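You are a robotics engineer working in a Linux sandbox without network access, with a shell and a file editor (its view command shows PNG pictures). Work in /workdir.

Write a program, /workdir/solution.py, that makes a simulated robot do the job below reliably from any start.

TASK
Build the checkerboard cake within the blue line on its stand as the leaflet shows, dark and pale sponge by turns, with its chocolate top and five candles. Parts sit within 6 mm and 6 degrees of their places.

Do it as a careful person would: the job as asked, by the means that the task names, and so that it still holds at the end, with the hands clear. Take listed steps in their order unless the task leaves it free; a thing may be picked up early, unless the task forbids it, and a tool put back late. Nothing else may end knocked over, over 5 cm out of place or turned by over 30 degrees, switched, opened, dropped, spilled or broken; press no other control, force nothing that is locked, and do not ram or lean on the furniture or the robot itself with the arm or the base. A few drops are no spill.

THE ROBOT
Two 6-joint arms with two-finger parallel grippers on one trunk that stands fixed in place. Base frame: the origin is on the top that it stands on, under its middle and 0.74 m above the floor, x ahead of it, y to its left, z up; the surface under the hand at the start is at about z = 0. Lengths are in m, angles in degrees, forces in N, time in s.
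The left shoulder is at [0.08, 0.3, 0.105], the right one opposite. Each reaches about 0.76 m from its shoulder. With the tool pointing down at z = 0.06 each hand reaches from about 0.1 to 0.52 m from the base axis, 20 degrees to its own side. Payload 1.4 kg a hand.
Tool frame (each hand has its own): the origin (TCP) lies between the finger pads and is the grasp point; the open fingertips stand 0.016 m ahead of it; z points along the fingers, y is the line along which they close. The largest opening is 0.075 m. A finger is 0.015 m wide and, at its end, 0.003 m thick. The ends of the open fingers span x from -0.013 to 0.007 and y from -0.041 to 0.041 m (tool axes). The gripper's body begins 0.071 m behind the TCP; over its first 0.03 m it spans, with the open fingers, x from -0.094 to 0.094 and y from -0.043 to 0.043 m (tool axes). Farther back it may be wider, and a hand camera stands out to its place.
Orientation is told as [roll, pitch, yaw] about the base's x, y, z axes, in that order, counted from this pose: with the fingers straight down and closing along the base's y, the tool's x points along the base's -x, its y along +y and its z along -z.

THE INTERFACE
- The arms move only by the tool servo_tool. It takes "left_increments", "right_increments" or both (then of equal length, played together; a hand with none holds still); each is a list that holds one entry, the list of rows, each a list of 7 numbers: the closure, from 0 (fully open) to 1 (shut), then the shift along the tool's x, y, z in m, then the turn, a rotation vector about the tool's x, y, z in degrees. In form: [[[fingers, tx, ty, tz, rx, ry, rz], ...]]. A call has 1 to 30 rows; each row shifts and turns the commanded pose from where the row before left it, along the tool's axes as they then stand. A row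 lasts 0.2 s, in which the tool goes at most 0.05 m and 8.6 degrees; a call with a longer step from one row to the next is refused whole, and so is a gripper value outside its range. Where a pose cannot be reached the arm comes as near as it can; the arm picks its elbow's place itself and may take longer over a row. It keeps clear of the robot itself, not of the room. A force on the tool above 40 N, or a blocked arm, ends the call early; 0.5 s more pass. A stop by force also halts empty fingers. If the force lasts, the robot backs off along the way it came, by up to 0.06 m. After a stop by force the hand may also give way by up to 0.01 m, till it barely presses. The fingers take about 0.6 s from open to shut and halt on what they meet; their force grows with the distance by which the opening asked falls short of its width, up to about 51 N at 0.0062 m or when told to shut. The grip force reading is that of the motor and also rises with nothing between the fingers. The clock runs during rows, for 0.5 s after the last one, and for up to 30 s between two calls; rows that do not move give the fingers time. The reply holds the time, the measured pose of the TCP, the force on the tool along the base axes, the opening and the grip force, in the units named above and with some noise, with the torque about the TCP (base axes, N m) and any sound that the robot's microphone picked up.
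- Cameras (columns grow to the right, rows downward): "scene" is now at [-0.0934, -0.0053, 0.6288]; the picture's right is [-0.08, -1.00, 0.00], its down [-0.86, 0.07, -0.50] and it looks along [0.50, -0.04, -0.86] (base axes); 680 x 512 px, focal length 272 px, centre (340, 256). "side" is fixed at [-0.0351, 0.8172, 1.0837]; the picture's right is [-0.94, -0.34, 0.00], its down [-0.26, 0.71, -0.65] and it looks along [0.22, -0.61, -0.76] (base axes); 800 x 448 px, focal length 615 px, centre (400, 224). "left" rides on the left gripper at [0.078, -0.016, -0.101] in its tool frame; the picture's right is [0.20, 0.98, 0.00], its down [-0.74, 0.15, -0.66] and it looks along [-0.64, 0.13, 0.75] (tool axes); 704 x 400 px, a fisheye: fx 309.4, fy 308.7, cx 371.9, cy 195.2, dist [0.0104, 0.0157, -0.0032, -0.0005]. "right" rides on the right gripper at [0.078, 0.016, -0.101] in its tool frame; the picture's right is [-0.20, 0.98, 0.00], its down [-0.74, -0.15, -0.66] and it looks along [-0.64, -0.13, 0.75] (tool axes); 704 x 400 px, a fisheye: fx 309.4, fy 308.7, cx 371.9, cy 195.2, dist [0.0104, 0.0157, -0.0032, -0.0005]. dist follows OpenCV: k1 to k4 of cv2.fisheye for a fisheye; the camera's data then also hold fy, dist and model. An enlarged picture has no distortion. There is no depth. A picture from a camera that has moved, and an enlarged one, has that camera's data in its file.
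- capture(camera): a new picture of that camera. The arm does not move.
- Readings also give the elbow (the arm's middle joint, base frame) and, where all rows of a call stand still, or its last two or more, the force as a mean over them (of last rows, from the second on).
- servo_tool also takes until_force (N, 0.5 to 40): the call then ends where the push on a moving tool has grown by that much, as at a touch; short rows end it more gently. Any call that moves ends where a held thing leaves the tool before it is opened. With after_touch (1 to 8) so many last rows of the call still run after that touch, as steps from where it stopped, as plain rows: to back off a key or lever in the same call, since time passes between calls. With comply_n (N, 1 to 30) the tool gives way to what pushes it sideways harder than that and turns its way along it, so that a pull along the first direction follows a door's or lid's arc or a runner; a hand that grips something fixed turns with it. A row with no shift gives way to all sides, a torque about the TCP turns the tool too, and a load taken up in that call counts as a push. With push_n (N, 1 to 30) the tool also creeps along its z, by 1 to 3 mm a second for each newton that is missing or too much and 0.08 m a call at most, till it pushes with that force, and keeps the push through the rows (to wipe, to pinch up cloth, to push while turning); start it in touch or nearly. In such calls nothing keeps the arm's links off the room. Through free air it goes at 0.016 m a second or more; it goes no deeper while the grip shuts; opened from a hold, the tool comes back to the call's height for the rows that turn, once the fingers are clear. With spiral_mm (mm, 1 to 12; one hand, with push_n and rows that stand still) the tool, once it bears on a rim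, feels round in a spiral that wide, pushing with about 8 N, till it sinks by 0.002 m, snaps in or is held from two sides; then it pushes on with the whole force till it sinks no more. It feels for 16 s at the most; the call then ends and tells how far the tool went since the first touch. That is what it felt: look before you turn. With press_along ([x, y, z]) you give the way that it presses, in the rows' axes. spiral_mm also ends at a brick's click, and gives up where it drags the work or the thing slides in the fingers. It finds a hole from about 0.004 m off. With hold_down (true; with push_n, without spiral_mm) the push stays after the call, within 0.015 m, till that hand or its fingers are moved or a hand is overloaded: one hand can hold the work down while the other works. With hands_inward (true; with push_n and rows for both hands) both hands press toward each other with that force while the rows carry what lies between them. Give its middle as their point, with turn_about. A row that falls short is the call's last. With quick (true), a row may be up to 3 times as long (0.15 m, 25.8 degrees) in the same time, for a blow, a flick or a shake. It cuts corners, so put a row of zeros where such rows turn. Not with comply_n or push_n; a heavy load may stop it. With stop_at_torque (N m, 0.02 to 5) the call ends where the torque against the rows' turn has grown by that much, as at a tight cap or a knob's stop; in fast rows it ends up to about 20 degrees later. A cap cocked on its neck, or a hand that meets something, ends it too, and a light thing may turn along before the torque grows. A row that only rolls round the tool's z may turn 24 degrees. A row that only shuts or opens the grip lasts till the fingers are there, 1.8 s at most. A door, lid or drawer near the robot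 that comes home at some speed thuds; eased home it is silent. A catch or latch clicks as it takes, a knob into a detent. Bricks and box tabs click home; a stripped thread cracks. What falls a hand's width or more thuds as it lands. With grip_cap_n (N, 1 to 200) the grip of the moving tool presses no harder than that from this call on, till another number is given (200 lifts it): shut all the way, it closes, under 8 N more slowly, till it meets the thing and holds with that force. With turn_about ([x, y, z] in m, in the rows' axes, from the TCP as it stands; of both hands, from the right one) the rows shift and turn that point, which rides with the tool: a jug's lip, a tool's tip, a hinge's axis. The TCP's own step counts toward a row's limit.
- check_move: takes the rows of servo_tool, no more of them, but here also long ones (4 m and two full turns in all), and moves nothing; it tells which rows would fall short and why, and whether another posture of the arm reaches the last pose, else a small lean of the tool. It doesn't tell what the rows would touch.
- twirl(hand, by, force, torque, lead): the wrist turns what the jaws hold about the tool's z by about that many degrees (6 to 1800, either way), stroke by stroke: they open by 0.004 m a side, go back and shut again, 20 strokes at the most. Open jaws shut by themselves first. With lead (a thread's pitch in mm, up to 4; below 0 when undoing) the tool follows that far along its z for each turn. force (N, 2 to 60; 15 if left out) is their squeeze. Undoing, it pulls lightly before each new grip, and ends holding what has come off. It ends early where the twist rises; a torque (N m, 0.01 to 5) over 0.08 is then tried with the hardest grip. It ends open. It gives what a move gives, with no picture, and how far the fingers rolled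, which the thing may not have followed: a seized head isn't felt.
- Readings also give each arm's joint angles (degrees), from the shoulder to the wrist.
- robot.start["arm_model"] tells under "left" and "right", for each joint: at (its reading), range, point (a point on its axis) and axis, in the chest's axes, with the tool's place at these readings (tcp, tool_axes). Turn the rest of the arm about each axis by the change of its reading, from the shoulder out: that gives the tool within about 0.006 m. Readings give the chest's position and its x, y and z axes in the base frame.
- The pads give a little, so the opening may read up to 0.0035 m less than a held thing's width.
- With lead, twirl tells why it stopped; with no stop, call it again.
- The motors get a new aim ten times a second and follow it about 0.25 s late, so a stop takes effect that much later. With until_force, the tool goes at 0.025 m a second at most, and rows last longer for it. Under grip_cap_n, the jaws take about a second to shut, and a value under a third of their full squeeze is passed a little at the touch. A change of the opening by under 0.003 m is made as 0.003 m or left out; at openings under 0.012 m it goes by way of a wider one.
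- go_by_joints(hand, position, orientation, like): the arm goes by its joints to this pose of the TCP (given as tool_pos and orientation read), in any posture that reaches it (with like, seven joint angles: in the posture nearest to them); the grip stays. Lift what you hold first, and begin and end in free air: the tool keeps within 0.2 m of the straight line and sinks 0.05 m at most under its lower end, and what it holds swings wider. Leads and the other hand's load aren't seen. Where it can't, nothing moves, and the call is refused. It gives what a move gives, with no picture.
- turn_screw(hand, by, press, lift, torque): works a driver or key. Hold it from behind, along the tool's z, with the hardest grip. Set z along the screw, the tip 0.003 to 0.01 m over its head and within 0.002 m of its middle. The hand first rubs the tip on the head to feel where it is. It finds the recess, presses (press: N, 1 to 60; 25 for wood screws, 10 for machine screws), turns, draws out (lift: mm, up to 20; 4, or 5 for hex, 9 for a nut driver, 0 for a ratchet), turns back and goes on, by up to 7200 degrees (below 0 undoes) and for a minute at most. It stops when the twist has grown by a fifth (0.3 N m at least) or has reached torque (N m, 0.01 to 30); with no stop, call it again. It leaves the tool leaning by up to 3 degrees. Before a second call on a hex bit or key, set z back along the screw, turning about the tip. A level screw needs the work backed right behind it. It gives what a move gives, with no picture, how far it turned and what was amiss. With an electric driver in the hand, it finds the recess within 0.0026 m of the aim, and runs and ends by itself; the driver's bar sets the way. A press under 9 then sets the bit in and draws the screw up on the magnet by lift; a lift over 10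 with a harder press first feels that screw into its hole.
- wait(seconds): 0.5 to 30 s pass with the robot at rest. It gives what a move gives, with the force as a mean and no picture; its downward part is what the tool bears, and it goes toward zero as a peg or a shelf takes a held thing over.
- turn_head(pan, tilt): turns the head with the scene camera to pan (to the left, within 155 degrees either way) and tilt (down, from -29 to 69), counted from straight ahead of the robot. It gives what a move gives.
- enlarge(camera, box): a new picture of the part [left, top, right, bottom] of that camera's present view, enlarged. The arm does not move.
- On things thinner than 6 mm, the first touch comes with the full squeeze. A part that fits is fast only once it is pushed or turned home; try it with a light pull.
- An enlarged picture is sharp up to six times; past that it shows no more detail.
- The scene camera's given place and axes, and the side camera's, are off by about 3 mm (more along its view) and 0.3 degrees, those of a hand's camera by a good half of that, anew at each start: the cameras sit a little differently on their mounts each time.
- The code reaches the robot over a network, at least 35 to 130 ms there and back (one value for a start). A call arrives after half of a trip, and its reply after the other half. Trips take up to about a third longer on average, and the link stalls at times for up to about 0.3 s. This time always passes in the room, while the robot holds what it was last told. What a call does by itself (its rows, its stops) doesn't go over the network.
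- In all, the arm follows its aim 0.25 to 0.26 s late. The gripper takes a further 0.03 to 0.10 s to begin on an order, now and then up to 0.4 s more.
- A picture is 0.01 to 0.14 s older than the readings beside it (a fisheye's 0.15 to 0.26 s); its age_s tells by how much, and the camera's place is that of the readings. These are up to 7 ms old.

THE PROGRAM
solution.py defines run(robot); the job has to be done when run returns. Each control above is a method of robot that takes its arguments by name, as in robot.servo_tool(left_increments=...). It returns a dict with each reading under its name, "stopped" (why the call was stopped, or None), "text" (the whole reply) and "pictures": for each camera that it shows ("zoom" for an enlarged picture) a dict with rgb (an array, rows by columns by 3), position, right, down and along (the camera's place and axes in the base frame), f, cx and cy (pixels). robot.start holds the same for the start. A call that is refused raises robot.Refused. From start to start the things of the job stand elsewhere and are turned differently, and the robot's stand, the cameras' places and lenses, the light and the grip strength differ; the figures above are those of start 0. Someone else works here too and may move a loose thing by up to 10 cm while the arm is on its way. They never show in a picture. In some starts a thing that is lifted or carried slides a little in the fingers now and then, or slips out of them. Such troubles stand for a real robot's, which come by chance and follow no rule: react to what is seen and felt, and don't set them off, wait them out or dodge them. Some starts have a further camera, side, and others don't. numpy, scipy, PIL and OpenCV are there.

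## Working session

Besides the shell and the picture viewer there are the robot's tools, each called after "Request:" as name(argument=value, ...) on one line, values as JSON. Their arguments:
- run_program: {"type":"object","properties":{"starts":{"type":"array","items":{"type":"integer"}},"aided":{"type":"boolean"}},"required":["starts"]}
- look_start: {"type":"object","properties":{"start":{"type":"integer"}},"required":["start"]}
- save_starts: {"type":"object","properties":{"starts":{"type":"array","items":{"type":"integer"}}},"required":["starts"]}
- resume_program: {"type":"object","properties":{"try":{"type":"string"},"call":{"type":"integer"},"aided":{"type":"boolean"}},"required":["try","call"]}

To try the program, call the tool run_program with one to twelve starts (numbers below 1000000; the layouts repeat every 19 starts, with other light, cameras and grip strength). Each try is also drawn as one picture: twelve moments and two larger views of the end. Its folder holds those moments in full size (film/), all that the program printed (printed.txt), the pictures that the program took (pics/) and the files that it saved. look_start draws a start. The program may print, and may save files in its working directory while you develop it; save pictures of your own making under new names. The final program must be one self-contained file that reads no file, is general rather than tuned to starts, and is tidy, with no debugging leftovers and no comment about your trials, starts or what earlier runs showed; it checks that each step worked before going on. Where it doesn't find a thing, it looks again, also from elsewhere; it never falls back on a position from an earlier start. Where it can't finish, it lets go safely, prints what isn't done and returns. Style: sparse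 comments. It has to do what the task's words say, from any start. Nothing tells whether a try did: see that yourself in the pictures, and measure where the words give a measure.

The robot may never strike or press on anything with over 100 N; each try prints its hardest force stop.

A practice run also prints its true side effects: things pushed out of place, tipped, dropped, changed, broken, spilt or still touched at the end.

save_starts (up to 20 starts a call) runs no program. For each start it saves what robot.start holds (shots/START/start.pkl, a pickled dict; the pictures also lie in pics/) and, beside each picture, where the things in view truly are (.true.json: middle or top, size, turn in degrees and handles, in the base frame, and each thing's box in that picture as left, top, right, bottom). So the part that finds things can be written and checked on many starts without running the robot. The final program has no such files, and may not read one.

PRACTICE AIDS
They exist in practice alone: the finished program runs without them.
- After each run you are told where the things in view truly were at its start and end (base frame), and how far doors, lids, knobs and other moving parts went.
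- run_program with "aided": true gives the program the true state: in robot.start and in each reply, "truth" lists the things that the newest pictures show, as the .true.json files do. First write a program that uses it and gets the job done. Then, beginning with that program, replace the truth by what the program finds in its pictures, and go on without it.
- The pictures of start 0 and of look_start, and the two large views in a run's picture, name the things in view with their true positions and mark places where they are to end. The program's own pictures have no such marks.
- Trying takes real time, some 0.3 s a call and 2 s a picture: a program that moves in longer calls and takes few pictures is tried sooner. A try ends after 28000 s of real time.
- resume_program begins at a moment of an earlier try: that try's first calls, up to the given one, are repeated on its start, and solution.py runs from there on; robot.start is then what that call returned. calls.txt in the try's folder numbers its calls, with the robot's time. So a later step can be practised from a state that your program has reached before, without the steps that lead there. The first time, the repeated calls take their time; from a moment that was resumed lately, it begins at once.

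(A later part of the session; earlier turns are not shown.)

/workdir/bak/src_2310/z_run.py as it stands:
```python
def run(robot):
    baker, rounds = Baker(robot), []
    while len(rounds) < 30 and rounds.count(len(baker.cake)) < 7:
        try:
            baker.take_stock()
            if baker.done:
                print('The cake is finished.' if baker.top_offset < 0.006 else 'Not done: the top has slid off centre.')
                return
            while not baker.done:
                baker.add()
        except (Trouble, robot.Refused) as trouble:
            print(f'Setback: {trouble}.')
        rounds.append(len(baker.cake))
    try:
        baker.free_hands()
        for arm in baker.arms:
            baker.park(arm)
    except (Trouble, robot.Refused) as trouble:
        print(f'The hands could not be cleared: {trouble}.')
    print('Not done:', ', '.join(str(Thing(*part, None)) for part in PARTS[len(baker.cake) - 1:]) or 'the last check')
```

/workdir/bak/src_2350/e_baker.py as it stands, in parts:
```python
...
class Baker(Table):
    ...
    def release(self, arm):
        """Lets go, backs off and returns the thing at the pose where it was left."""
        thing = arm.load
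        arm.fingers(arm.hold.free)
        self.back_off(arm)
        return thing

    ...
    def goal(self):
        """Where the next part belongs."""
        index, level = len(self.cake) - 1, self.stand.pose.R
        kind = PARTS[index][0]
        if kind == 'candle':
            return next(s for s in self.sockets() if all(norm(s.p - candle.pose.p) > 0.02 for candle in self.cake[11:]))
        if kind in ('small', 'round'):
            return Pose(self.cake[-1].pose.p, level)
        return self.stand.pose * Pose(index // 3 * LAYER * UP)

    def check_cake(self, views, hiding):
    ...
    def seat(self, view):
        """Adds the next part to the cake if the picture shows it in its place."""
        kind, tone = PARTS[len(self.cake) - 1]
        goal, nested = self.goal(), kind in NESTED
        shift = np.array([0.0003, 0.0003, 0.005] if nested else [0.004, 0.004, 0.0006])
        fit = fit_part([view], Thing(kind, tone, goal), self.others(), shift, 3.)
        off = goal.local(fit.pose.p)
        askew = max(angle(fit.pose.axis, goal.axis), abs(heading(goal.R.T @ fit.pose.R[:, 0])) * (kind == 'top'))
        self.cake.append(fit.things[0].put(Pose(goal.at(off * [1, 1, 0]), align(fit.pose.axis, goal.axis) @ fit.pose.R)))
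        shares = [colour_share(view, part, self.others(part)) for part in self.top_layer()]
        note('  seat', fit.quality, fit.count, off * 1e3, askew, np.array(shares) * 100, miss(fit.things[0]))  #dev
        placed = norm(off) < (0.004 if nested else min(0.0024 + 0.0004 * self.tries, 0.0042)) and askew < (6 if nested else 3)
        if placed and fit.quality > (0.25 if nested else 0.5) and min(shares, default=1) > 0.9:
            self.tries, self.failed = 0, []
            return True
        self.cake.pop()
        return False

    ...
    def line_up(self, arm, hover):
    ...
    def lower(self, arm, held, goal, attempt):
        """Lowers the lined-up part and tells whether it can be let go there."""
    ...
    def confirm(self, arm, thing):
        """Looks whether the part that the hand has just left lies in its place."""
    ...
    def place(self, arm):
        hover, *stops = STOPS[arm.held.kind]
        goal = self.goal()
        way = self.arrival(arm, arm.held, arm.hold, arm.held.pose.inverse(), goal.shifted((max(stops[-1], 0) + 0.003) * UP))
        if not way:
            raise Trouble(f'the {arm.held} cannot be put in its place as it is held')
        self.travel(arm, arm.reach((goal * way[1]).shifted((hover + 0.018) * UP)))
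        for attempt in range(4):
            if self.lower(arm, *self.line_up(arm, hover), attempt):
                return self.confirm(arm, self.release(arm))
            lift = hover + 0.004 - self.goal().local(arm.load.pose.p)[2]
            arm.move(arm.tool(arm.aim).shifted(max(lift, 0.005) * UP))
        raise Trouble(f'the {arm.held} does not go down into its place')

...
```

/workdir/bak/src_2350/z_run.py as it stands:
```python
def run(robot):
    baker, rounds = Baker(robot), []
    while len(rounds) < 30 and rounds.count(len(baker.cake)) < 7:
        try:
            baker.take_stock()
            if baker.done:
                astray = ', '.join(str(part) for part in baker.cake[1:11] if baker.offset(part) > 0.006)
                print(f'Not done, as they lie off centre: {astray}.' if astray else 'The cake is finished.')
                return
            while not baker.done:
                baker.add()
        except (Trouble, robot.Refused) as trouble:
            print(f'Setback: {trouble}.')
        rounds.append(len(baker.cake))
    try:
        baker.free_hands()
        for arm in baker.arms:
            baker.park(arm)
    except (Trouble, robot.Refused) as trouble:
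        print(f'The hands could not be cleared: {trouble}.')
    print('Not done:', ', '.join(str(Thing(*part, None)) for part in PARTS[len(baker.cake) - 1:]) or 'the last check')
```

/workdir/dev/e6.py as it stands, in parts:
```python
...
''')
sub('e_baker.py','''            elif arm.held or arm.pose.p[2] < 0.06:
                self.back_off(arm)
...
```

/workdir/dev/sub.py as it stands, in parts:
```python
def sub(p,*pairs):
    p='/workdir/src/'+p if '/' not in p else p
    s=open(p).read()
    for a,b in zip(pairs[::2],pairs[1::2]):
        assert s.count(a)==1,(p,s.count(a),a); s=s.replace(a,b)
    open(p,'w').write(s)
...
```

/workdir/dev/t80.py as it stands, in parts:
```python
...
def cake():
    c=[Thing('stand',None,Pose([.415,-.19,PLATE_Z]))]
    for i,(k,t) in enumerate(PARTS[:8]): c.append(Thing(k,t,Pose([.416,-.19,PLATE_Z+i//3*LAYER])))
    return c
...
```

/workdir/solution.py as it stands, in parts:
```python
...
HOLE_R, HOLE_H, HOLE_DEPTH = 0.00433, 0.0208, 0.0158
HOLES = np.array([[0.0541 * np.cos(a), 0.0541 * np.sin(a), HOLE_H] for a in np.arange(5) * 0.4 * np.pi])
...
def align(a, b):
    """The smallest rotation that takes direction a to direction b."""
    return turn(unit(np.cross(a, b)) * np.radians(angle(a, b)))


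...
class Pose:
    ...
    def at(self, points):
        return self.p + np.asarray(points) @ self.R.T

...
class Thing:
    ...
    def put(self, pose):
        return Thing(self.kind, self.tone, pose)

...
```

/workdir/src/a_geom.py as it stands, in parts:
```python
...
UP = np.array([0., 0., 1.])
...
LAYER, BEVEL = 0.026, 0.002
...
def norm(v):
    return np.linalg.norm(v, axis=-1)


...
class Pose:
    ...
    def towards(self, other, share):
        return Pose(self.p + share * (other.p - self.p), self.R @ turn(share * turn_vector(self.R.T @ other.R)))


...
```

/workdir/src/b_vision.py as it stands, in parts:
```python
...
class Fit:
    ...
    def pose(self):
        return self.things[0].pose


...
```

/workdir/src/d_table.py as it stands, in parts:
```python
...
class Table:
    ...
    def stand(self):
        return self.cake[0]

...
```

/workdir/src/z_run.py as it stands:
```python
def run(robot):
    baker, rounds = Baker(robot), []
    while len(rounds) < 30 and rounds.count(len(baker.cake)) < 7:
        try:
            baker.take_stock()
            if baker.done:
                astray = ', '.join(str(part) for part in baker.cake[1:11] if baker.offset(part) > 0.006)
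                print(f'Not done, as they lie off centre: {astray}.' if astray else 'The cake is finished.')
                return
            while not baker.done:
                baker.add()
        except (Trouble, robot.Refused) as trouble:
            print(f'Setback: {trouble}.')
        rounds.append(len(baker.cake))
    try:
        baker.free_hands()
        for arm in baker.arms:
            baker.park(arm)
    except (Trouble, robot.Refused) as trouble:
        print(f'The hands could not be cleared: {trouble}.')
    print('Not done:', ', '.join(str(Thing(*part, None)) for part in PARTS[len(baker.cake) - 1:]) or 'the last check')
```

```bash
cd /workdir; cat src/c_arm.py; cat src/a_geom.py
```

```text
# ---------------------------------------------------------------- arms

SHOULDER, LINKS, ELBOW = (0.02, 0.105), np.array([0.264, 0.2523, 0.074]), 13.75
WRIST = np.array([-0.044, 0, -0.1663])
LIMITS = np.array([[-125, -70, 30, -80, -70, -112], [125, 110, 168, 83, 70, 112]])
SHAKE = np.outer([0.4, -0.35, 0.3, -0.25, 0.2, -0.15, 0.1, 0], [1, 1, -1.3, 1.5, 1.5, 1.5])
OPEN = 0.0755
# Cuts through a finger: place along the tool's z, extent along x, thickness.
FINGER = [(0.016, -0.004, 0.007, 0.003), (0., -0.013, 0.007, 0.006), (-0.03, -0.03, 0.004, 0.018),
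          (-0.05, -0.055, 0., 0.028), (-0.07, -0.085, -0.002, 0.028)]
PAD = np.array([0.001, 0, 0.011])
TIP = np.array([0.006, 0.0015, 0.016])
# How far off the readings may be: the joints (degrees) and the arm's foot (m).
DOUBT = np.array([1, 1, 1.5, 3, 3, 3, 0.004, 0.004, 0.004])


def skeleton(q):
    """Shoulder, elbow, forearm's end and wrist, from the arm's foot."""
    slopes = np.radians(np.cumsum(q[1:4]) - [0, ELBOW, 0])
    r = np.cumsum(np.r_[SHOULDER[0], LINKS * np.sin(slopes)])
    z = np.cumsum(np.r_[SHOULDER[1], LINKS * np.cos(slopes)])
    return np.c_[r * np.cos(np.radians(q[0])), r * np.sin(np.radians(q[0])), z]


def forward(q):
    R = turn(UP * np.radians(q[0])) @ Rotation.from_euler('YXZ', [sum(q[1:4]) - 180, *q[4:]], True).as_matrix() @ DOWN
    return Pose(skeleton(q)[-1] - R @ WRIST, R)


def inverse(pose):
    wrist = pose.at(WRIST)
    swing = heading(wrist)
    pitch, yaw, roll = Rotation.from_matrix(turn(-UP * np.radians(swing)) @ pose.R @ DOWN).as_euler('YXZ', True)
    a, b, c = LINKS
    r = norm(wrist[:2]) + c * np.sin(np.radians(pitch)) - SHOULDER[0]
    z = wrist[2] + c * np.cos(np.radians(pitch)) - SHOULDER[1]
    bend = np.arccos(np.clip((r * r + z * z - a * a - b * b) / (2 * a * b), -1, 1))
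    shoulder = np.degrees(np.arctan2(r, z) - np.arctan2(b * np.sin(bend), a + b * np.cos(bend)))
    elbow = np.degrees(bend) + ELBOW
    return np.array([swing, shoulder, elbow, 180 + pitch - shoulder - elbow, yaw, roll])


def box(xs, ys, zs):
    return np.array([[x, y, z] for z in zs for x in xs for y in ys], float)


def hand_blocks(width):
    """Convex blocks that make up the fingers and the gripper's body, in the tool's axes."""
    blocks = []
    for side in (1, -1):
        cuts = [box((x0, x1), side * (width / 2 + np.array([0, t])), [z]) for z, x0, x1, t in FINGER]
        blocks += [np.vstack(pair) for pair in zip(cuts, cuts[1:])]
    half = max(0.045, width / 2 + 0.03)
    return blocks + [box((-0.094, 0.006), (-half, half), (-0.1, -0.066))]


class Arm:
    """One arm, with a model of how its true pose differs from its readings."""

    def __init__(self, robot, side):
        self.robot, self.side = robot, side
        self.foot = np.r_[np.add(robot.start['arm_model'][side]['point'][0], robot.start['chest position'])[:2], 0]
        self.error, self.sightings = np.zeros(len(DOUBT)), []
        self.closure, self.hold, self.held, self.squash, self.bias = 0., None, None, None, np.zeros(3)
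        self.read(robot.start)
        self.aim, self.sent, self.slack = self.q, self.q, np.zeros(6)
        self.read(robot.wait(seconds=1.))
        view = View(robot.capture(camera=side)['pictures'][side])
        self.mount = self.lens = self.pose.inverse() * view.pose
        self.gain = white_balance(view, self.pose.p[1])

    def read(self, reply):
        R = Rotation.from_euler('xyz', reply[f'{self.side}_orientation'], True).as_matrix() @ DOWN
        self.q = inverse(Pose(reply[f'{self.side}_tool_pos'] - self.foot, R))
        self.width = reply[f'{self.side}_width']

    def tool(self, q, error=None):
        error = self.error if error is None else error
        return forward(q + error[:6]).shifted(self.foot + error[6:])

    @property
    def pose(self):
        return self.tool(self.q)

    @property
    def load(self):
        return self.held.put(self.pose * self.held.pose)

    def solve(self, pose, spare=0.):
        """The joint readings that put the tool there, or None."""
        q = inverse(pose.shifted(-self.foot - self.error[6:])) - self.error[:6]
        return q if (q > LIMITS[0] + spare).all() and (q < LIMITS[1] - spare).all() else None

    def reach(self, pose):
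        q = self.solve(pose, -2)
        if q is None:
            raise Trouble(f'the {self.side} hand cannot reach its goal')
        return q

    def stalk(self):
        """Points on the camera and its stalk, in the tool's axes."""
        camera = self.mount.at(box((-0.015, 0.015), (-0.015, 0.015), (-0.028, 0.002)))
        return np.vstack([np.linspace([0, 0, -0.09], self.mount.p, 5), camera])

    def points(self, width):
        """Points on the fingers, the body and the camera, in the tool's axes."""
        *fingers, body = hand_blocks(width)
        body = box(*map(np.linspace, body[0], body[-1], (5, 7, 2)))
        return np.vstack([np.linspace(b[:4], b[4:], 3).reshape(-1, 3) for b in fingers] + [body, self.stalk()])

    def leeway(self, q):
        """How much nearer to its own shoulder and upper arm the robot would let the hand come."""
        hand = np.vstack([box((-0.085, -0.01), (-0.035, 0, 0.035), (-0.05, -0.1, -0.15)), self.mount.at(-0.01 * UP)])
        shoulder, elbow = skeleton(q)[:2]
        arm = np.vstack([np.linspace(0 * UP, shoulder, 10), np.linspace(shoulder, elbow, 20)])
        return norm(forward(q).at(hand)[:, None] - arm).min() - 0.06

    def blocks(self):
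        joints = np.vstack([0 * UP, skeleton(self.q + self.error[:6])]) + self.foot
        cube = box(*[(-0.02, 0.02)] * 3)
        links = [np.vstack([a + cube, b + cube]) for a, b in zip(joints, [*joints[1:], self.pose.at(WRIST * [1, 0, 0.6])])]
        return links + [self.pose.at(b) for b in (*hand_blocks(self.width), self.stalk())]

    def view(self, picture, pose, margin):
        view = View(picture, self.gain, pose)
        view.cover([self.pose.at(block) for block in hand_blocks(self.width)], margin)
        return view

    def look(self, *close):
        """A picture from the hand and, if any things are named, an enlarged one of these."""
        picture = self.robot.capture(camera=self.side)['pictures'][self.side]
        views = [self.view(picture, self.pose * self.lens, 0.002)]
        if close:
            uv = views[0].project(np.vstack([thing.hull() for thing in close]))
            size = np.array(views[0].free.shape[::-1])
            box = [*np.clip(uv.min(0) - 20, 0, size - 60), *np.clip(uv.max(0) + 20, 60, size)]
            zoom = self.robot.enlarge(camera=self.side, box=[int(v) for v in box])['pictures']['zoom']
            views.append(self.view(zoom, views[0].pose * camera_pose(picture).inverse() * camera_pose(zoom), 0.0005))
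        return views

    def find_tips(self, views):
        """Corrects the camera's place on the hand by where the open fingertips stand in these pictures."""
        view, light = views[-1], np.max([view.image[..., 1] for view in views], 0)
        tips = (TIP + [0, self.width / 2, 0]) * [[1, 1, 1], [1, -1, 1]]
        across = []
        for uv in view.project(self.pose.at(tips)):
            window = uv + np.stack(np.meshgrid(*[np.arange(-15, 15, 0.25)] * 2), -1)
            patch = sample(light, window)
            dark = patch ** 2 < np.percentile(patch, 4) * np.percentile(patch[:24], 10)
            row = len(dark) - np.argmin(dark.sum(1)[::-1] >= 12)
            if row == len(dark):
                return
            ray = view.rays(window[row][dark[row]].mean(0)) @ self.pose.R
            across.append(np.eye(3) - np.outer(ray, ray))
        place = np.linalg.solve(sum(across), sum(m @ tip for m, tip in zip(across, tips)))
        note('  tips', (place - self.mount.p) * 1e3, [round(norm(m @ (tip - place)) * 1e3, 2) for m, tip in zip(across, tips)])  #dev
        if norm(place - self.mount.p) < 0.009 and norm(across[0] @ (tips[0] - place)) < 0.0008:
            self.lens = Pose(place, self.mount.R)

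    def learn(self):
        """Refines the model with the sightings of level things whose places are known."""

        def misses(x):
            rows = []
            for q, seen, true, tilt in self.sightings:
                pose = self.tool(q, x * DOUBT) * self.lens * seen
                rows += [(pose.p - true) / [0.002, 0.002, 0.0015], pose.axis[:2] / tilt]
            rows = np.concatenate(rows)
            return np.r_[rows / (1 + rows ** 2 / 9) ** 0.3, x]

        if self.sightings:
            self.error = least_squares(misses, self.error / DOUBT, max_nfev=12).x * DOUBT

    def play(self, path, **options):
        """Runs through these joint angles, one a row, and comes to rest."""
        self.aim = path[-1]
        first, *rest = np.array([*path, self.aim, self.aim]) - self.slack
        path = np.array([*self.steps([first], 0.04, self.sent), *rest])
        for part in np.split(path, range(30, len(path), 30)):
            poses = [forward(q) for q in (self.sent, *part)]
            steps = [a.inverse() * b for a, b in zip(poses, poses[1:])]
            rows = [[self.closure, *s.p.tolist(), *np.degrees(turn_vector(s.R)).tolist()] for s in steps]
            reply = self.robot.servo_tool(**{f'{self.side}_increments': [rows]}, **options)
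            self.read(reply)
            self.sent = part[-1]
            if reply['stopped'] or 'out of reach' in reply['text']:
                self.aim, self.sent, self.slack = self.q, self.q, np.zeros(6)
                raise Trouble(f'the {self.side} arm was stopped: {reply["stopped"] or "out of reach"}')

    def steps(self, goals, pace, start=None):
        """Rows from the present aim through these joint angles, at most `pace` metres each."""
        path = [self.aim if start is None else start]
        for goal in goals:
            poses = [forward(q) for q in np.linspace(path[-1], goal, 7)]
            rate = max(max(norm(b.p - a.p) / pace, norm(turn_vector(a.R.T @ b.R)) / min(4 * pace, 0.13))
                       for a, b in zip(poses, poses[1:]))
            path += list(np.linspace(path[-1], goal, int(6 * rate) + 2)[1:])
        return path[1:]

    def line(self, goal, pace=0.012):
        start = self.tool(self.aim)
        count = int(norm(goal.p - start.p) / 0.02) + 1
        return self.steps([self.reach(start.towards(goal, share)) for share in np.linspace(0, 1, count + 1)[1:]], pace)

    def move(self, goal, pace=0.012):
        self.play(self.line(goal, pace))

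    def settle(self, goal, within=0.001):
        """Moves in a line and ends with a fading shake, which frees the joints from their friction."""
        slack = self.slack
        for attempt in range(4):
            path = self.line(goal)
            self.play([*path, *(path[-1] + SHAKE)])
            if attempt and norm(self.pose.p - goal.p) > 0.015:
                self.slack = slack
                raise Trouble(f'the {self.side} hand is held up')
            miss = norm((self.pose.p - goal.p) * [1, 1, 0.4])
            note('    off', (self.pose.p - goal.p) * 1e3, self.q - self.aim, self.slack)  #dev
            self.slack = np.clip(self.slack + (0.4 if miss < 0.0015 else 0.6) * (self.q - self.aim), -4.5, 4.5)
            if miss < within:
                break

    def ease(self, step, sway=0., pace=0.002, shake=0.5):
        """Shifts the tool slowly, with a tremble against friction and a circling that lets a part find its hole."""
        start, count = self.tool(self.aim), int(norm(step) / pace) + 1
        path = []
        for k in range(1, count + 7):
            size = min(k / 2, 1, (count + 6 - k) / 6)
            shift = min(k / count, 1) * step + size * sway * spokes(5)[k % 5]
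            path.append(self.reach(start.shifted(shift)) + size * shake * SHAKE[0] * (-1) ** k)
        self.play(path)
        note('    eased', (self.pose.p - start.p - step) * 1e3, self.q - self.aim)  #dev

    def raised(self, q, level):
        """The same pose at this height, leaning out as far as the reach demands."""
        pose = self.tool(q)
        out = unit((pose.p - self.foot) * [1, 1, 0])
        for lean in np.radians(np.arange(0, 60, 2.)):
            p = np.r_[pose.p[:2], max(level, pose.p[2])] - 0.1 * lean * out * (norm(pose.p - self.foot) > 0.4)
            lifted = self.solve(Pose(p, turn(lean * np.cross(out, UP)) @ pose.R), -2)
            if lifted is not None:
                return lifted
        return q

    def fingers(self, width, force=None):
        """Opens or shuts the fingers and waits till they stand still."""
        self.closure = float(np.clip(1 - width / OPEN, 0, 1))
        for _ in range(4):
            before = self.width
            rows = {f'{self.side}_increments': [[[self.closure, 0, 0, 0, 0, 0, 0]] * 4]}
            self.read(self.robot.servo_tool(**rows, **({'grip_cap_n': force} if force else {})))
            if min(abs(self.width - before), abs(self.width - width)) < 0.0012:
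                break
"""Builds the checkerboard cake: three sponge layers, the chocolate top and five candles.

The head camera maps the table. Every grasp and every placement is then measured in the hand camera by fitting
the parts' known shapes to their edges, because the arms' readings are too coarse for the fits between the parts.
"""
from collections import namedtuple
from contextlib import suppress

import cv2
import numpy as np
from scipy.ndimage import gaussian_filter1d, maximum_filter
from scipy.optimize import least_squares
from scipy.spatial.transform import Rotation

UP = np.array([0., 0., 1.])
DOWN = np.diag([-1., 1., -1.])
BOARD_Z, RACK_Z, PLATE_Z = 0.014, 0.019, 0.054
LAYER, BEVEL = 0.026, 0.002
SPONGE = {'large': (0.0487, 0.072), 'small': (0.0245, 0.0474), 'round': (0., 0.0234)}
LINE_R, PLATE_R = 0.0767, 0.096
DISC_R, DISC_H, KNOB_R, KNOB_H = 0.073, 0.005, 0.019, 0.023
HOLE_R, HOLE_H, HOLE_DEPTH = 0.00433, 0.0208, 0.0158
HOLES = np.array([[0.0541 * np.cos(a), 0.0541 * np.sin(a), HOLE_H] for a in np.arange(5) * 0.4 * np.pi])
CANDLE_R, CANDLE_L, SOCKET = 0.00392, 0.07, 0.018
STRIPE, BLUE_SHARE = 0.0152, 0.6

# Upright tubes (x, y, inner radius, outer radius, foot, top) that make up each thing.
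TUBES = {kind: [(0, 0, r, R, BEVEL, LAYER - BEVEL), (0, 0, r and r + BEVEL, R - BEVEL, 0, LAYER)]
         for kind, (r, R) in SPONGE.items()}
TUBES['stand'] = [(0, 0, 0, PLATE_R, BOARD_Z - PLATE_Z, 0)]
TUBES['top'] = [(0, 0, 0, DISC_R, 0, DISC_H), (0, 0, 0, KNOB_R, 0, KNOB_H), (0, 0, 0, 0.008, 0, KNOB_H + 0.004)]
TUBES['top'] += [(x, y, 0, r, 0, h) for x, y, _ in HOLES for r, h in ((0.013, 0.013), (0.008, HOLE_H))]
TUBES['candle'] = [(0, 0, 0, CANDLE_R, 0, CANDLE_L - 0.001), (0, 0, 0, 0.0005, 0, CANDLE_L + 0.007)]
TUBES['hole'] = [(0, 0, HOLE_R, HOLE_R + 0.001, 0, HOLE_DEPTH)]
TUBES['post'] = [(0, 0, 0, 0.045, 0, 0.15)]
TUBES['holder'] = [(0, 0, 0, 0.025, BOARD_Z - RACK_Z, 0.015)]
NOUNS = {'large': 'large ring', 'small': 'small ring'}


class Trouble(Exception):
    """A step did not work."""


def norm(v):
    return np.linalg.norm(v, axis=-1)


def unit(v):
    return v / np.maximum(norm(v), 1e-12)[..., None]


def ramp(x, lo, hi):
    return np.clip((x - lo) / (hi - lo), 0, 1)


def wrap(degrees, period=360):
    return (degrees + period / 2) % period - period / 2


def turn(v):
    return Rotation.from_rotvec(v).as_matrix()


def turn_vector(R):
    return Rotation.from_matrix(R).as_rotvec()


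def angle(a, b):
    return np.degrees(np.arctan2(norm(np.cross(a, b)), np.dot(a, b)))


def align(a, b):
    """The smallest rotation that takes direction a to direction b."""
    return turn(unit(np.cross(a, b)) * np.radians(angle(a, b)))


def heading(v):
    return np.degrees(np.arctan2(v[1], v[0]))


def attitude(yaw, lean):
    """Tool axes, with the fingers leaning away from the hand's camera."""
    return Rotation.from_euler('yz', [-lean, yaw], degrees=True).as_matrix() @ DOWN


class Pose:
    def __init__(self, p, R=np.eye(3)):
        self.p, self.R = np.array(p, float), np.array(R, float)

    def __mul__(self, other):
        return Pose(self.at(other.p), self.R @ other.R)

    @property
    def axis(self):
        return self.R[:, 2]

    def at(self, points):
        return self.p + np.asarray(points) @ self.R.T

    def local(self, points):
        return (np.asarray(points) - self.p) @ np.linalg.inv(self.R).T

    def inverse(self):
        return Pose(self.local(0 * UP), np.linalg.inv(self.R))

    def shifted(self, step):
        return Pose(self.p + step, self.R)

    def spun(self, degrees):
        return Pose(self.p, self.R @ turn(UP * np.radians(degrees)))

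    def towards(self, other, share):
        return Pose(self.p + share * (other.p - self.p), self.R @ turn(share * turn_vector(self.R.T @ other.R)))


class Thing:
    """A part, with the pose of the middle of its foot (for the stand: of its plate)."""

    def __init__(self, kind, tone, pose):
        self.kind, self.tone, self.pose = kind, tone, pose

    def __str__(self):
        return f'{self.tone} {NOUNS.get(self.kind, self.kind)}' if self.tone else self.kind

    def put(self, pose):
        return Thing(self.kind, self.tone, pose)

    @property
    def radius(self):
        return TUBES[self.kind][0][3]

    def gap(self, points):
        """Distance of each point from the thing."""
        P = self.pose.local(points)
        x, y, r, R, z0, z1 = np.array(TUBES[self.kind]).T
        rho = np.hypot(P[..., :1] - x, P[..., 1:2] - y)
        side = np.maximum(rho - R, np.where(r > 0, r - rho, -1))
        along = np.maximum(P[..., 2:] - z1, z0 - P[..., 2:])
        return (np.hypot(np.maximum(side, 0), np.maximum(along, 0)) + np.minimum(np.maximum(side, along), 0)).min(-1)

    def entry(self, eye, points, slack=0.0004):
        """Where the line from the eye through each point enters the thing: 1 is at the point, infinity is never."""
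        o = self.pose.local(eye)
        dx, dy, dz = (self.pose.local(points) - o).T[..., None] + 1e-9
        x, y, r, R, z0, z1 = np.array(TUBES[self.kind]).T
        a, b = (z0 + slack - o[2]) / dz, (z1 - slack - o[2]) / dz
        flat = dx ** 2 + dy ** 2
        middle = ((x - o[0]) * dx + (y - o[1]) * dy) / flat
        miss = (o[0] + middle * dx - x) ** 2 + (o[1] + middle * dy - y) ** 2
        inner, outer = (np.sqrt(np.maximum(radius ** 2 - miss, 0) / flat) for radius in (r + slack * (r > 0), R - slack))
        start, end = np.maximum(np.minimum(a, b), middle - outer), np.minimum(np.maximum(a, b), middle + outer)
        start = np.where(abs(start - middle) < inner, middle + inner, start)
        return np.where((start < end) & (end > 0), start, np.inf).min(1)

    def hull(self):
        a = np.linspace(0, 2 * np.pi, 8 if self.kind == 'candle' else 32, endpoint=False)
        _, _, _, R, z0, z1 = TUBES[self.kind][0]
        return self.pose.at(np.vstack([np.c_[R * np.cos(a), R * np.sin(a), z + 0 * a] for z in (z0, z1)]))
```

```bash
cd /workdir/dev; cat > /tmp/ed200.py <<'EOF'
from sub import *
sub('e_baker.py',
"""            if self.lower(arm, *self.line_up(arm, hover), attempt):
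                return self.confirm(arm, self.release(arm))
""",
"""            if self.lower(arm, *self.line_up(arm, hover), attempt):
                self.failed.append(arm.pose)
                return self.confirm(arm, self.release(arm))
""")
EOF
cat sub.py; PYTHONPATH=/workdir/dev python3 /tmp/ed200.py; grep -n "failed" /workdir/src/e_baker.py; cat t84.py
```

```text
def sub(p,*pairs):
    p='/workdir/src/'+p if '/' not in p else p
    s=open(p).read()
    for a,b in zip(pairs[::2],pairs[1::2]):
        assert s.count(a)==1,(p,s.count(a),a); s=s.replace(a,b)
    open(p,'w').write(s)
def between(p,a,b,new):
    p='/workdir/src/'+p
    s=open(p).read(); i=s.index(a); j=s.index(b,i+1) if b else len(s)
    open(p,'w').write(s[:i]+new+s[j:])
27:        self.tries, self.failed = 0, []
49:                                    for other in self.failed if not arm.held)
169:        self.failed.append(thing.pose * grip)
178:        self.failed.pop()
283:            self.tries, self.failed = 0, []
394:                self.failed.append(arm.pose)
from lib import *
np.set_printoptions(precision=1)
R=[]
for d in sorted(glob.glob('/workdir/runs/045*')+glob.glob('/workdir/runs/043*')+glob.glob('/workdir/runs/041*')):
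    L=load(d.split('/')[-1]); pos={}; snaps={}
    for n,name,kw,r in L:
        if r.get('truth'):
            for x in (r['truth']['things'] if isinstance(r['truth'],dict) else r['truth']):
                k=NAMES.get(x['name'])
                if not k: continue
                c=np.array(x['centre'])*1e3
                if k[0]=='stand': pos['s']=c
                elif 's' in pos and k[0] in SPONGE and norm((c-pos['s'])[:2])<9 and min(abs(c[2]-z) for z in(67,93,119))<1.5: pos[k[0][0],int(round((c[2]-67)/26))]=(c-pos['s'])[:2]
        if name=='note:state':
            m=len(kw['state']['cake'])-1; snaps.setdefault(m,dict(pos))
    for l in range(3):
        try:
            a,b,c=snaps[3*l+1],snaps[3*l+2],snaps[3*l+3]; z=pos
            R.append((d[-3:],l,np.r_[a['l',l],b['l',l]-a['l',l],c['l',l]-b['l',l],z['l',l]-c['l',l],b['s',l]-b['l',l],c['s',l]-c['l',l],c['r',l]-c['s',l],z['r',l]]))
        except KeyError: pass
print('large0 | by small | by round | later | small-large after small | after round | round-small | final round')
for l in range(3):
    A=np.array([r[2] for r in R if r[1]==l]); print(l,len(A),'mean',A.mean(0)); print('     sd  ',A.std(0))
for r in R:
    if norm(r[2][-2:])>3.5: print(r[0],r[1],r[2].round().astype(int).reshape(-1,2).tolist())
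```

```bash
cd /workdir/dev; PYTHONPATH=/workdir/dev python3 t84.py; cd /workdir; for d in runs/045*; do echo $d; grep -E "PLAN|seat" $d/notes.txt | awk '/PLAN/{p=$0} /seat/{print substr(p,1,40) " | " substr($0,1,110)}' | grep -E "large"; done
```

```text
runs/045_start103
c32 p18 [119s cpu 13] PLAN dark large ri | c59 p28   seat 0.98 160.0 [ 0.6 -1.4 -0.1] 0.65 [100.] | true [ 416. -192.   67.] t0 miss [-1.5 -3.4  0.1]
c115 p49 [416s cpu 18] PLAN pale large r | c152 p64   seat 0.85 115.93 [-0.  -0.4 -1. ] 0.14 [97.8] | true [ 414. -190.   93.] t0 miss [-0.2 -5.  -0.5]
c265 p109 [943s cpu 51] PLAN dark large  | c301 p123   seat 0.84 112.53 [-1.1 -0.1  0.4] 0.33 [100.] | true [ 414. -191.  119.] t0 miss [-1.1 -4.4 -0.1]
runs/045_start112
c32 p18 [113s cpu 11] PLAN dark large ri | c66 p30   seat 0.98 173.0 [ 0.1 -0.7  0.1] 0.1 [100.] | true [ 417. -271.   67.] t0 miss [ 5.4  1.8 -0.4]
c128 p52 [442s cpu 17] PLAN pale large r | c157 p62   seat 0.93 126.0 [ 1.9 -1.6  0.5] 0.15 [100.] | true [ 419. -272.   93.] t0 miss [5.3 1.3 0.1]
c219 p84 [759s cpu 22] PLAN dark large r | c247 p94   seat 0.89 106.33 [-0.  -1.   0.6] 0.09 [100.] | true [ 417. -271.  119.] t0 miss [ 5.3  2.  -0.2]
runs/045_start113
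c28 p17 [93s cpu 9] PLAN dark large ring | c59 p28   seat 0.97 170.0 [ 0.7 -1.4  0.5] 0.88 [100.] | true [413. -53.  67.] t0 miss [1.6 5.1 4.4]
c132 p55 [456s cpu 17] PLAN pale large r | c171 p67   seat 0.79 96.77 [1.8 0.7 0.6] 0.66 [100.] | true [414. -51.  93.] t0 miss [1.8 5.  3.8]
c310 p114 [1060s cpu 31] PLAN dark large | c370 p134   seat 0.87 102.22 [-1.4 -1.8 -0.1] 0.59 [100.] | true [411. -53. 119.] t0 miss [1.2 5.2 4.3]
runs/045_start114
c35 p19 [115s cpu 13] PLAN dark large ri | c70 p31   seat 0.97 159.95 [ 0.2  1.  -0.1] 0.63 [100.] | true [417. -69.  67.] t0 miss [ 0.2 -0.8  1.6]
c141 p58 [495s cpu 20] PLAN pale large r | c183 p73   seat 0.72 85.11 [-0.6  1.3  0.3] 0.29 [100.] | true [417. -69.  93.] t0 miss [1.5 1.1 1.7]
c260 p101 [901s cpu 31] PLAN dark large  | c290 p111   seat 0.77 99.13 [-0.7 -1.7  0.4] 0.36 [100.] | true [417. -72. 119.] t0 miss [-0.2 -0.   1.4]
runs/045_start115
c35 p19 [118s cpu 12] PLAN dark large ri | c65 p30   seat 0.98 169.0 [ 0.2 -0.6  0.2] 0.9 [100.] | true [417. -70.  67.] t0 miss [2.9 4.4 3.6]
c134 p57 [469s cpu 20] PLAN pale large r | c145 p61   seat 0.0 0.0 [ 0.4 -0.9  0. ] 0.18 [24.4] | true [359. 252.  27.] t0 miss [  63.2 -319.    66. ]
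c151 p64 [512s cpu 26] PLAN pale large r | c193 p81   seat 0.85 99.12 [ 0.5 -0.   0.6] 0.91 [100.] | true [418. -70.  93.] t0 miss [2.3 5.2 4.2]
c273 p109 [945s cpu 41] PLAN dark large  | c306 p120   seat 0.93 113.73 [ 0.6 -0.3  0.2] 0.36 [100.] | true [418. -70. 119.] t0 miss [2.2 5.7 3.6]
runs/045_start116
c32 p18 [113s cpu 11] PLAN dark large ri | c62 p29   seat 0.97 161.0 [ 0.8 -0.9 -0.2] 0.47 [100.] | true [ 417. -230.   67.] t0 miss [-0.7  0.   0.6]
c128 p51 [454s cpu 16] PLAN pale large r | c158 p61   seat 0.87 120.05 [-0.  -1.2  0.3] 0.45 [100.] | true [ 416. -231.   93.] t0 miss [-0.6  0.6  1.2]
c221 p83 [770s cpu 22] PLAN dark large r | c257 p95   seat 0.95 104.25 [-1.1  0.1  0.2] 0.41 [100.] | true [ 415. -229.  119.] t0 miss [-0.5  0.   0.7]
runs/045_start117
c35 p19 [113s cpu 12] PLAN dark large ri | c66 p31   seat 0.96 166.0 [1.1 0.7 0.3] 0.71 [100.] | true [417. -57.  67.] t0 miss [5.5 0.8 2.6]
c142 p60 [480s cpu 21] PLAN pale large r | c175 p71   seat 0.77 93.38 [0.3 1.1 0.7] 0.74 [100.] | true [417. -58.  93.] t0 miss [3.5 0.6 3.6]
c290 p116 [931s cpu 38] PLAN dark large  | c331 p131   seat 0.87 86.5 [ 0.8 -1.2 -1. ] 0.27 [98.4] | true [416. -59. 119.] t0 miss [ 5.  -0.3  2.5]
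runs/045_start118
c35 p19 [109s cpu 12] PLAN dark large ri | c63 p29   seat 0.99 169.0 [-1.1 -1.4  0.5] 0.42 [100.] | true [416. -72.  67.] t0 miss [-2.   0.9  2.8]
c142 p59 [482s cpu 21] PLAN pale large r | c172 p69   seat 0.85 101.08 [0.2 0.8 0.8] 0.58 [100.] | true [418. -69.  93.] t0 miss [-1.   1.2  2.6]
c252 p97 [853s cpu 34] PLAN dark large r | c280 p107   seat 0.92 110.95 [-1.3 -0.7  0.7] 0.15 [100.] | true [416. -71. 119.] t0 miss [-1.6 -0.   2.7]
runs/045_start119
c32 p18 [105s cpu 11] PLAN dark large ri | c64 p30   seat 0.97 166.0 [ 0.4 -0.2  0.2] 0.28 [100.] | true [ 418. -270.   67.] t0 miss [2.2 1.9 0.3]
c122 p51 [402s cpu 17] PLAN pale large r | c149 p61   seat 0.9 119.18 [ 0.9 -1.3  0.1] 0.2 [100.] | true [ 418. -271.   93.] t0 miss [3.2 1.1 0. ]
c208 p82 [687s cpu 22] PLAN dark large r | c245 p96   seat 0.87 115.0 [ 0.6 -0.2  0.4] 0.16 [100.] | true [ 418. -270.  119.] t0 miss [ 2.5  2.3 -0. ]
runs/045_start120
c32 p18 [106s cpu 11] PLAN dark large ri | c66 p30   seat 0.96 156.0 [-1.3 -1.6 -0. ] 0.61 [100.] | true [ 416. -271.   67.] t0 miss [ 0.   1.4 -0.3]
c157 p62 [523s cpu 24] PLAN pale large r | c187 p72   seat 0.78 101.55 [-2.4  1.   0.7] 0.79 [100.] | true [ 415. -269.   93.] t0 miss [0.4 2.1 0.1]
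c263 p100 [873s cpu 30] PLAN dark large  | c296 p112   seat 0.87 115.18 [ 1.  -0.3  0.1] 0.57 [100.] | true [ 418. -270.  119.] t0 miss [ 0.7  1.2 -0.3]
runs/045_start121
c32 p18 [111s cpu 11] PLAN dark large ri | c64 p29   seat 0.98 157.0 [-0.5 -0.2 -0.1] 0.81 [100.] | true [ 417. -120.   67.] t0 miss [-2.6 -2.9  0.2]
c134 p53 [461s cpu 17] PLAN pale large r | c183 p73   seat 0.73 101.59 [-0.9 -0.2  0.2] 0.84 [100.] | true [ 416. -120.   93.] t0 miss [-2.1 -2.9  0.3]
c274 p107 [941s cpu 40] PLAN dark large  | c306 p118   seat 0.9 97.47 [ 3.7 -5.8 -1.4] 0.66 [97.6] | true [ 419. -127.  119.] t0 miss [-0.6 -1.4 -1.4]
c274 p107 [941s cpu 40] PLAN dark large  | c311 p120   seat 0.59 83.4 [ 2.  -5.6 -0.5] 1.13 [100.] | true [ 419. -127.  119.] t0 miss [-2.6 -2.6 -0.5]
c321 p124 [1070s cpu 48] PLAN dark large | c357 p137   seat 0.88 96.43 [ 2.  -6.2 -1.4] 0.8 [96.9] | true [ 417. -127.  119.] t0 miss [-0.1 -2.3 -1.2]
c321 p124 [1070s cpu 48] PLAN dark large | c362 p139   seat 0.53 72.03 [ 0.6 -6.2 -0.5] 0.98 [100.] | true [ 417. -127.  119.] t0 miss [-2.2 -3.2 -0.5]
c372 p143 [1289s cpu 56] PLAN dark large | c404 p155   seat 0.86 92.52 [ 2.9 -4.3 -1.1] 0.93 [97.7] | true [ 418. -126.  119.] t0 miss [-0.3 -1.1 -1.3]
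runs/045_start122
c32 p18 [114s cpu 13] PLAN dark large ri | c63 p30   seat 0.97 155.0 [-0.  -1.1  0.1] 0.63 [100.] | true [ 415. -192.   67.] t0 miss [-0.2  3.   0.1]
c117 p51 [408s cpu 18] PLAN pale large r | c147 p62   seat 0.84 102.42 [ 1.6 -1.2 -1.2] 0.12 [97.8] | true [ 415. -191.   93.] t0 miss [ 1.1  2.  -1.3]
c237 p95 [865s cpu 44] PLAN dark large r | c270 p107   seat 0.94 104.32 [-0.3 -0.2  0.9] 1.21 [100.] | true [ 414. -190.  119.] t0 miss [ 0.   2.9 -0.2]Traceback (most recent call last):
  File "/workdir/dev/t84.py", line 1, in <module>
    from lib import *
  File "/workdir/dev/lib.py", line 2, in <module>
    exec("\n".join(open(f).read() for f in sorted(glob.glob("/workdir/src/[a-y]_*.py"))+["/workdir/dev/hooks.py"]))
    ~~~~^^^^^^^^^^^^^^^^^^^^^^^^^^^^^^^^^^^^^^^^^^^^^^^^^^^^^^^^^^^^^^^^^^^^^^^^^^^^^^^^^^^^^^^^^^^^^^^^^^^^^^^^^^^
  File "<string>", line 9, in <module>
ModuleNotFoundError: No module named 'cv2'
```

```bash
cd /workdir/dev; echo $PYTHONPATH; python3 t84.py
```

```text
large0 | by small | by round | later | small-large after small | after round | round-small | final round
0 28 mean [ 0.3 -0.2  0.2 -0.1  0.   0.   0.   0.   0.4  0.1  0.4  0.   0.2  0.   1.1 -0.3]
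     sd   [0.8 0.9 0.4 0.3 0.  0.  0.  0.  0.6 0.6 0.6 0.8 0.7 0.6 1.1 1.1]
1 28 mean [ 0.5  0.   0.1 -0.1  0.   0.1 -0.  -0.   0.3 -0.1  0.4 -0.1  0.4  0.1  1.4  0. ]
     sd   [1.  0.8 0.3 0.3 0.3 0.7 0.2 0.2 0.7 0.7 0.9 0.8 0.7 0.7 1.6 1.3]
2 27 mean [ 0.1 -0.2  0.   0.   0.  -0.   0.   0.   0.6 -0.1  0.6 -0.2  0.1  0.1  1.  -0.3]
     sd   [1.  0.8 0.2 0.3 0.2 0.2 0.  0.  0.7 0.5 0.6 0.6 0.7 0.7 1.7 1.1]
t50 2 [[2, 0], [0, 0], [0, 0], [0, 0], [1, 0], [1, 0], [1, 0], [4, 0]]
t62 2 [[1, 0], [0, 0], [0, 0], [0, 0], [2, -1], [2, -1], [1, 0], [4, -1]]
t64 2 [[2, 0], [0, 1], [1, 0], [0, 0], [1, -1], [1, -1], [0, 0], [4, 0]]
112 1 [[2, -2], [1, 0], [0, 0], [0, 0], [0, 0], [1, 0], [1, 0], [5, -2]]
113 0 [[1, -2], [0, 0], [0, 0], [0, 0], [-1, -1], [0, 0], [1, -1], [2, -3]]
113 1 [[2, 0], [0, 0], [1, 0], [0, 0], [0, -1], [2, 1], [1, 0], [5, 1]]
```

```bash
cd /workdir/dev; cat > /tmp/ed201.py <<'EOF'
from sub import *
sub('e_baker.py',
"""        placed = norm(off) < (0.004 if nested else min(0.0024 + 0.0004 * self.tries, 0.0042)) and askew < (6 if nested else 3)
""",
"""        # The play of the inner parts adds to a large ring's offset, so it is held to a closer limit.
        limit = 0.004 if nested else min((0.0018 if kind == 'large' else 0.0024) + 0.0004 * self.tries, 0.0042)
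        placed = norm(off) < limit and askew < (6 if nested else 3)
""",
"""        if kind in ('small', 'round'):
            return Pose(self.cake[-1].pose.p, level)
        return self.stand.pose * Pose(index // 3 * LAYER * UP)
""",
"""        centred = self.stand.pose * Pose(index // 3 * LAYER * UP)
        return centred.towards(Pose(self.cake[-1].pose.p, level), {'small': 0.7, 'round': 1}.get(kind, 0))
""")
EOF
PYTHONPATH=/workdir/dev:$PYTHONPATH python3 /tmp/ed201.py; sed -n 232,246p /workdir/src/e_baker.py
```

```text
                    self.loose.append(thing.put(Pose(np.r_[thing.pose.p[:2], spot.p[2]], align(thing.pose.axis, UP) @ thing.pose.R)))
                    return
        raise Trouble(f'there is no place to put the {arm.held} down')

    def sockets(self):
        """The candles' places, the farthest first."""
        ray = min((self.home.p - arm.foot for arm in self.arms), key=norm)
        return [Pose(self.cake[10].pose.at(hole - HOLE_DEPTH * UP), self.stand.pose.R) for hole in HOLES[np.argsort(-HOLES @ ray)]]

    def goal(self):
        """Where the next part belongs."""
        index, level = len(self.cake) - 1, self.stand.pose.R
        kind = PARTS[index][0]
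        if kind == 'candle':
            return next(s for s in self.sockets() if all(norm(s.p - candle.pose.p) > 0.02 for candle in self.cake[11:]))
```

```bash
cd /workdir; cp -r src bak/src_0030; python3 build.py final; grep -nE "note\(|Log\b|#dev|true_rel|miss\(" solution.py; awk 'length>130{print FILENAME": "FNR": "length}' solution.py; grep -n "#" solution.py; python3 -m pyflakes solution.py 2>&1 | head
```

```text
final 1528 lines
solution.py: 1239: 133
solution.py: 1246: 131
27:# Upright tubes (x, y, inner radius, outer radius, foot, top) that make up each thing.
161:# ---------------------------------------------------------------- vision
548:# ---------------------------------------------------------------- arms
555:# Cuts through a finger: place along the tool's z, extent along x, thickness.
560:# How far off the readings may be: the joints (degrees) and the arm's foot (m).
800:# ---------------------------------------------------------------- the table
817:        # The board is laid out around the place where the stand is first seen, and reaches as far as the parts lie.
1013:# ---------------------------------------------------------------- the job
1015:# Where the pads lie (from the axis, over the foot); opening on the way in, on the part, as asked and to let go; force.
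1017:HOLDS = {'large': Hold(0.06035, 0.0085, 0.043, 0.0233, 0., 0.033, 9.),  # by the wall
1018:         'small': Hold(0., 0.0105, 0.012, 0.030, 0.035, 0.018, 200.),  # from inside, with the fingers' backs
1019:         'round': Hold(0., 0.0195, 0.066, 0.0468, 0., 0.053, 2.5),  # by the upper half, which stays above the ring
1022:# A small ring that is only moved about on the board can also be taken by its wall.
1024:# Heights over a part's place: where it is lined up, then the stops on its way down. It is let go at the last.
1068:            # The fingertips work just above a surface. The rest of the hand is known less well and keeps farther off.
1192:            # Jaws that come from far are too fast at the touch, and dent it.
1196:            # The top is heavy: it slides out unless its knob is seen to give by 5 mm.
1284:        # The play of the inner parts adds to a large ring's offset, so it is held to a closer limit.
1353:                # The fingertips must be able to open above the ring.
1364:                # The top hides nearly all of the cake from the hand.
python3.13: No module named pyflakes
```

```bash
cd /workdir/dev; cat > /tmp/ed202.py <<'EOF'
from sub import *
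sub('e_baker.py',
"""                    self.loose.append(thing.put(Pose(np.r_[thing.pose.p[:2], spot.p[2]], align(thing.pose.axis, UP) @ thing.pose.R)))
""",
"""                    level = align(thing.pose.axis, UP) @ thing.pose.R
                    self.loose.append(thing.put(Pose(np.r_[thing.pose.p[:2], spot.p[2]], level)))
""",
"""        return [Pose(self.cake[10].pose.at(hole - HOLE_DEPTH * UP), self.stand.pose.R) for hole in HOLES[np.argsort(-HOLES @ ray)]]
""",
"""        feet = self.cake[10].pose.at(HOLES[np.argsort(-HOLES @ ray)] - HOLE_DEPTH * UP)
        return [Pose(foot, self.stand.pose.R) for foot in feet]
""")
EOF
PYTHONPATH=/workdir/dev:$PYTHONPATH python3 /tmp/ed202.py; cd /workdir; python3 build.py final; cp -r src/* bak/src_0030/; awk 'length>128{print FILENAME": "FNR": "length}' solution.py
```

```text
final 1530 lines
```

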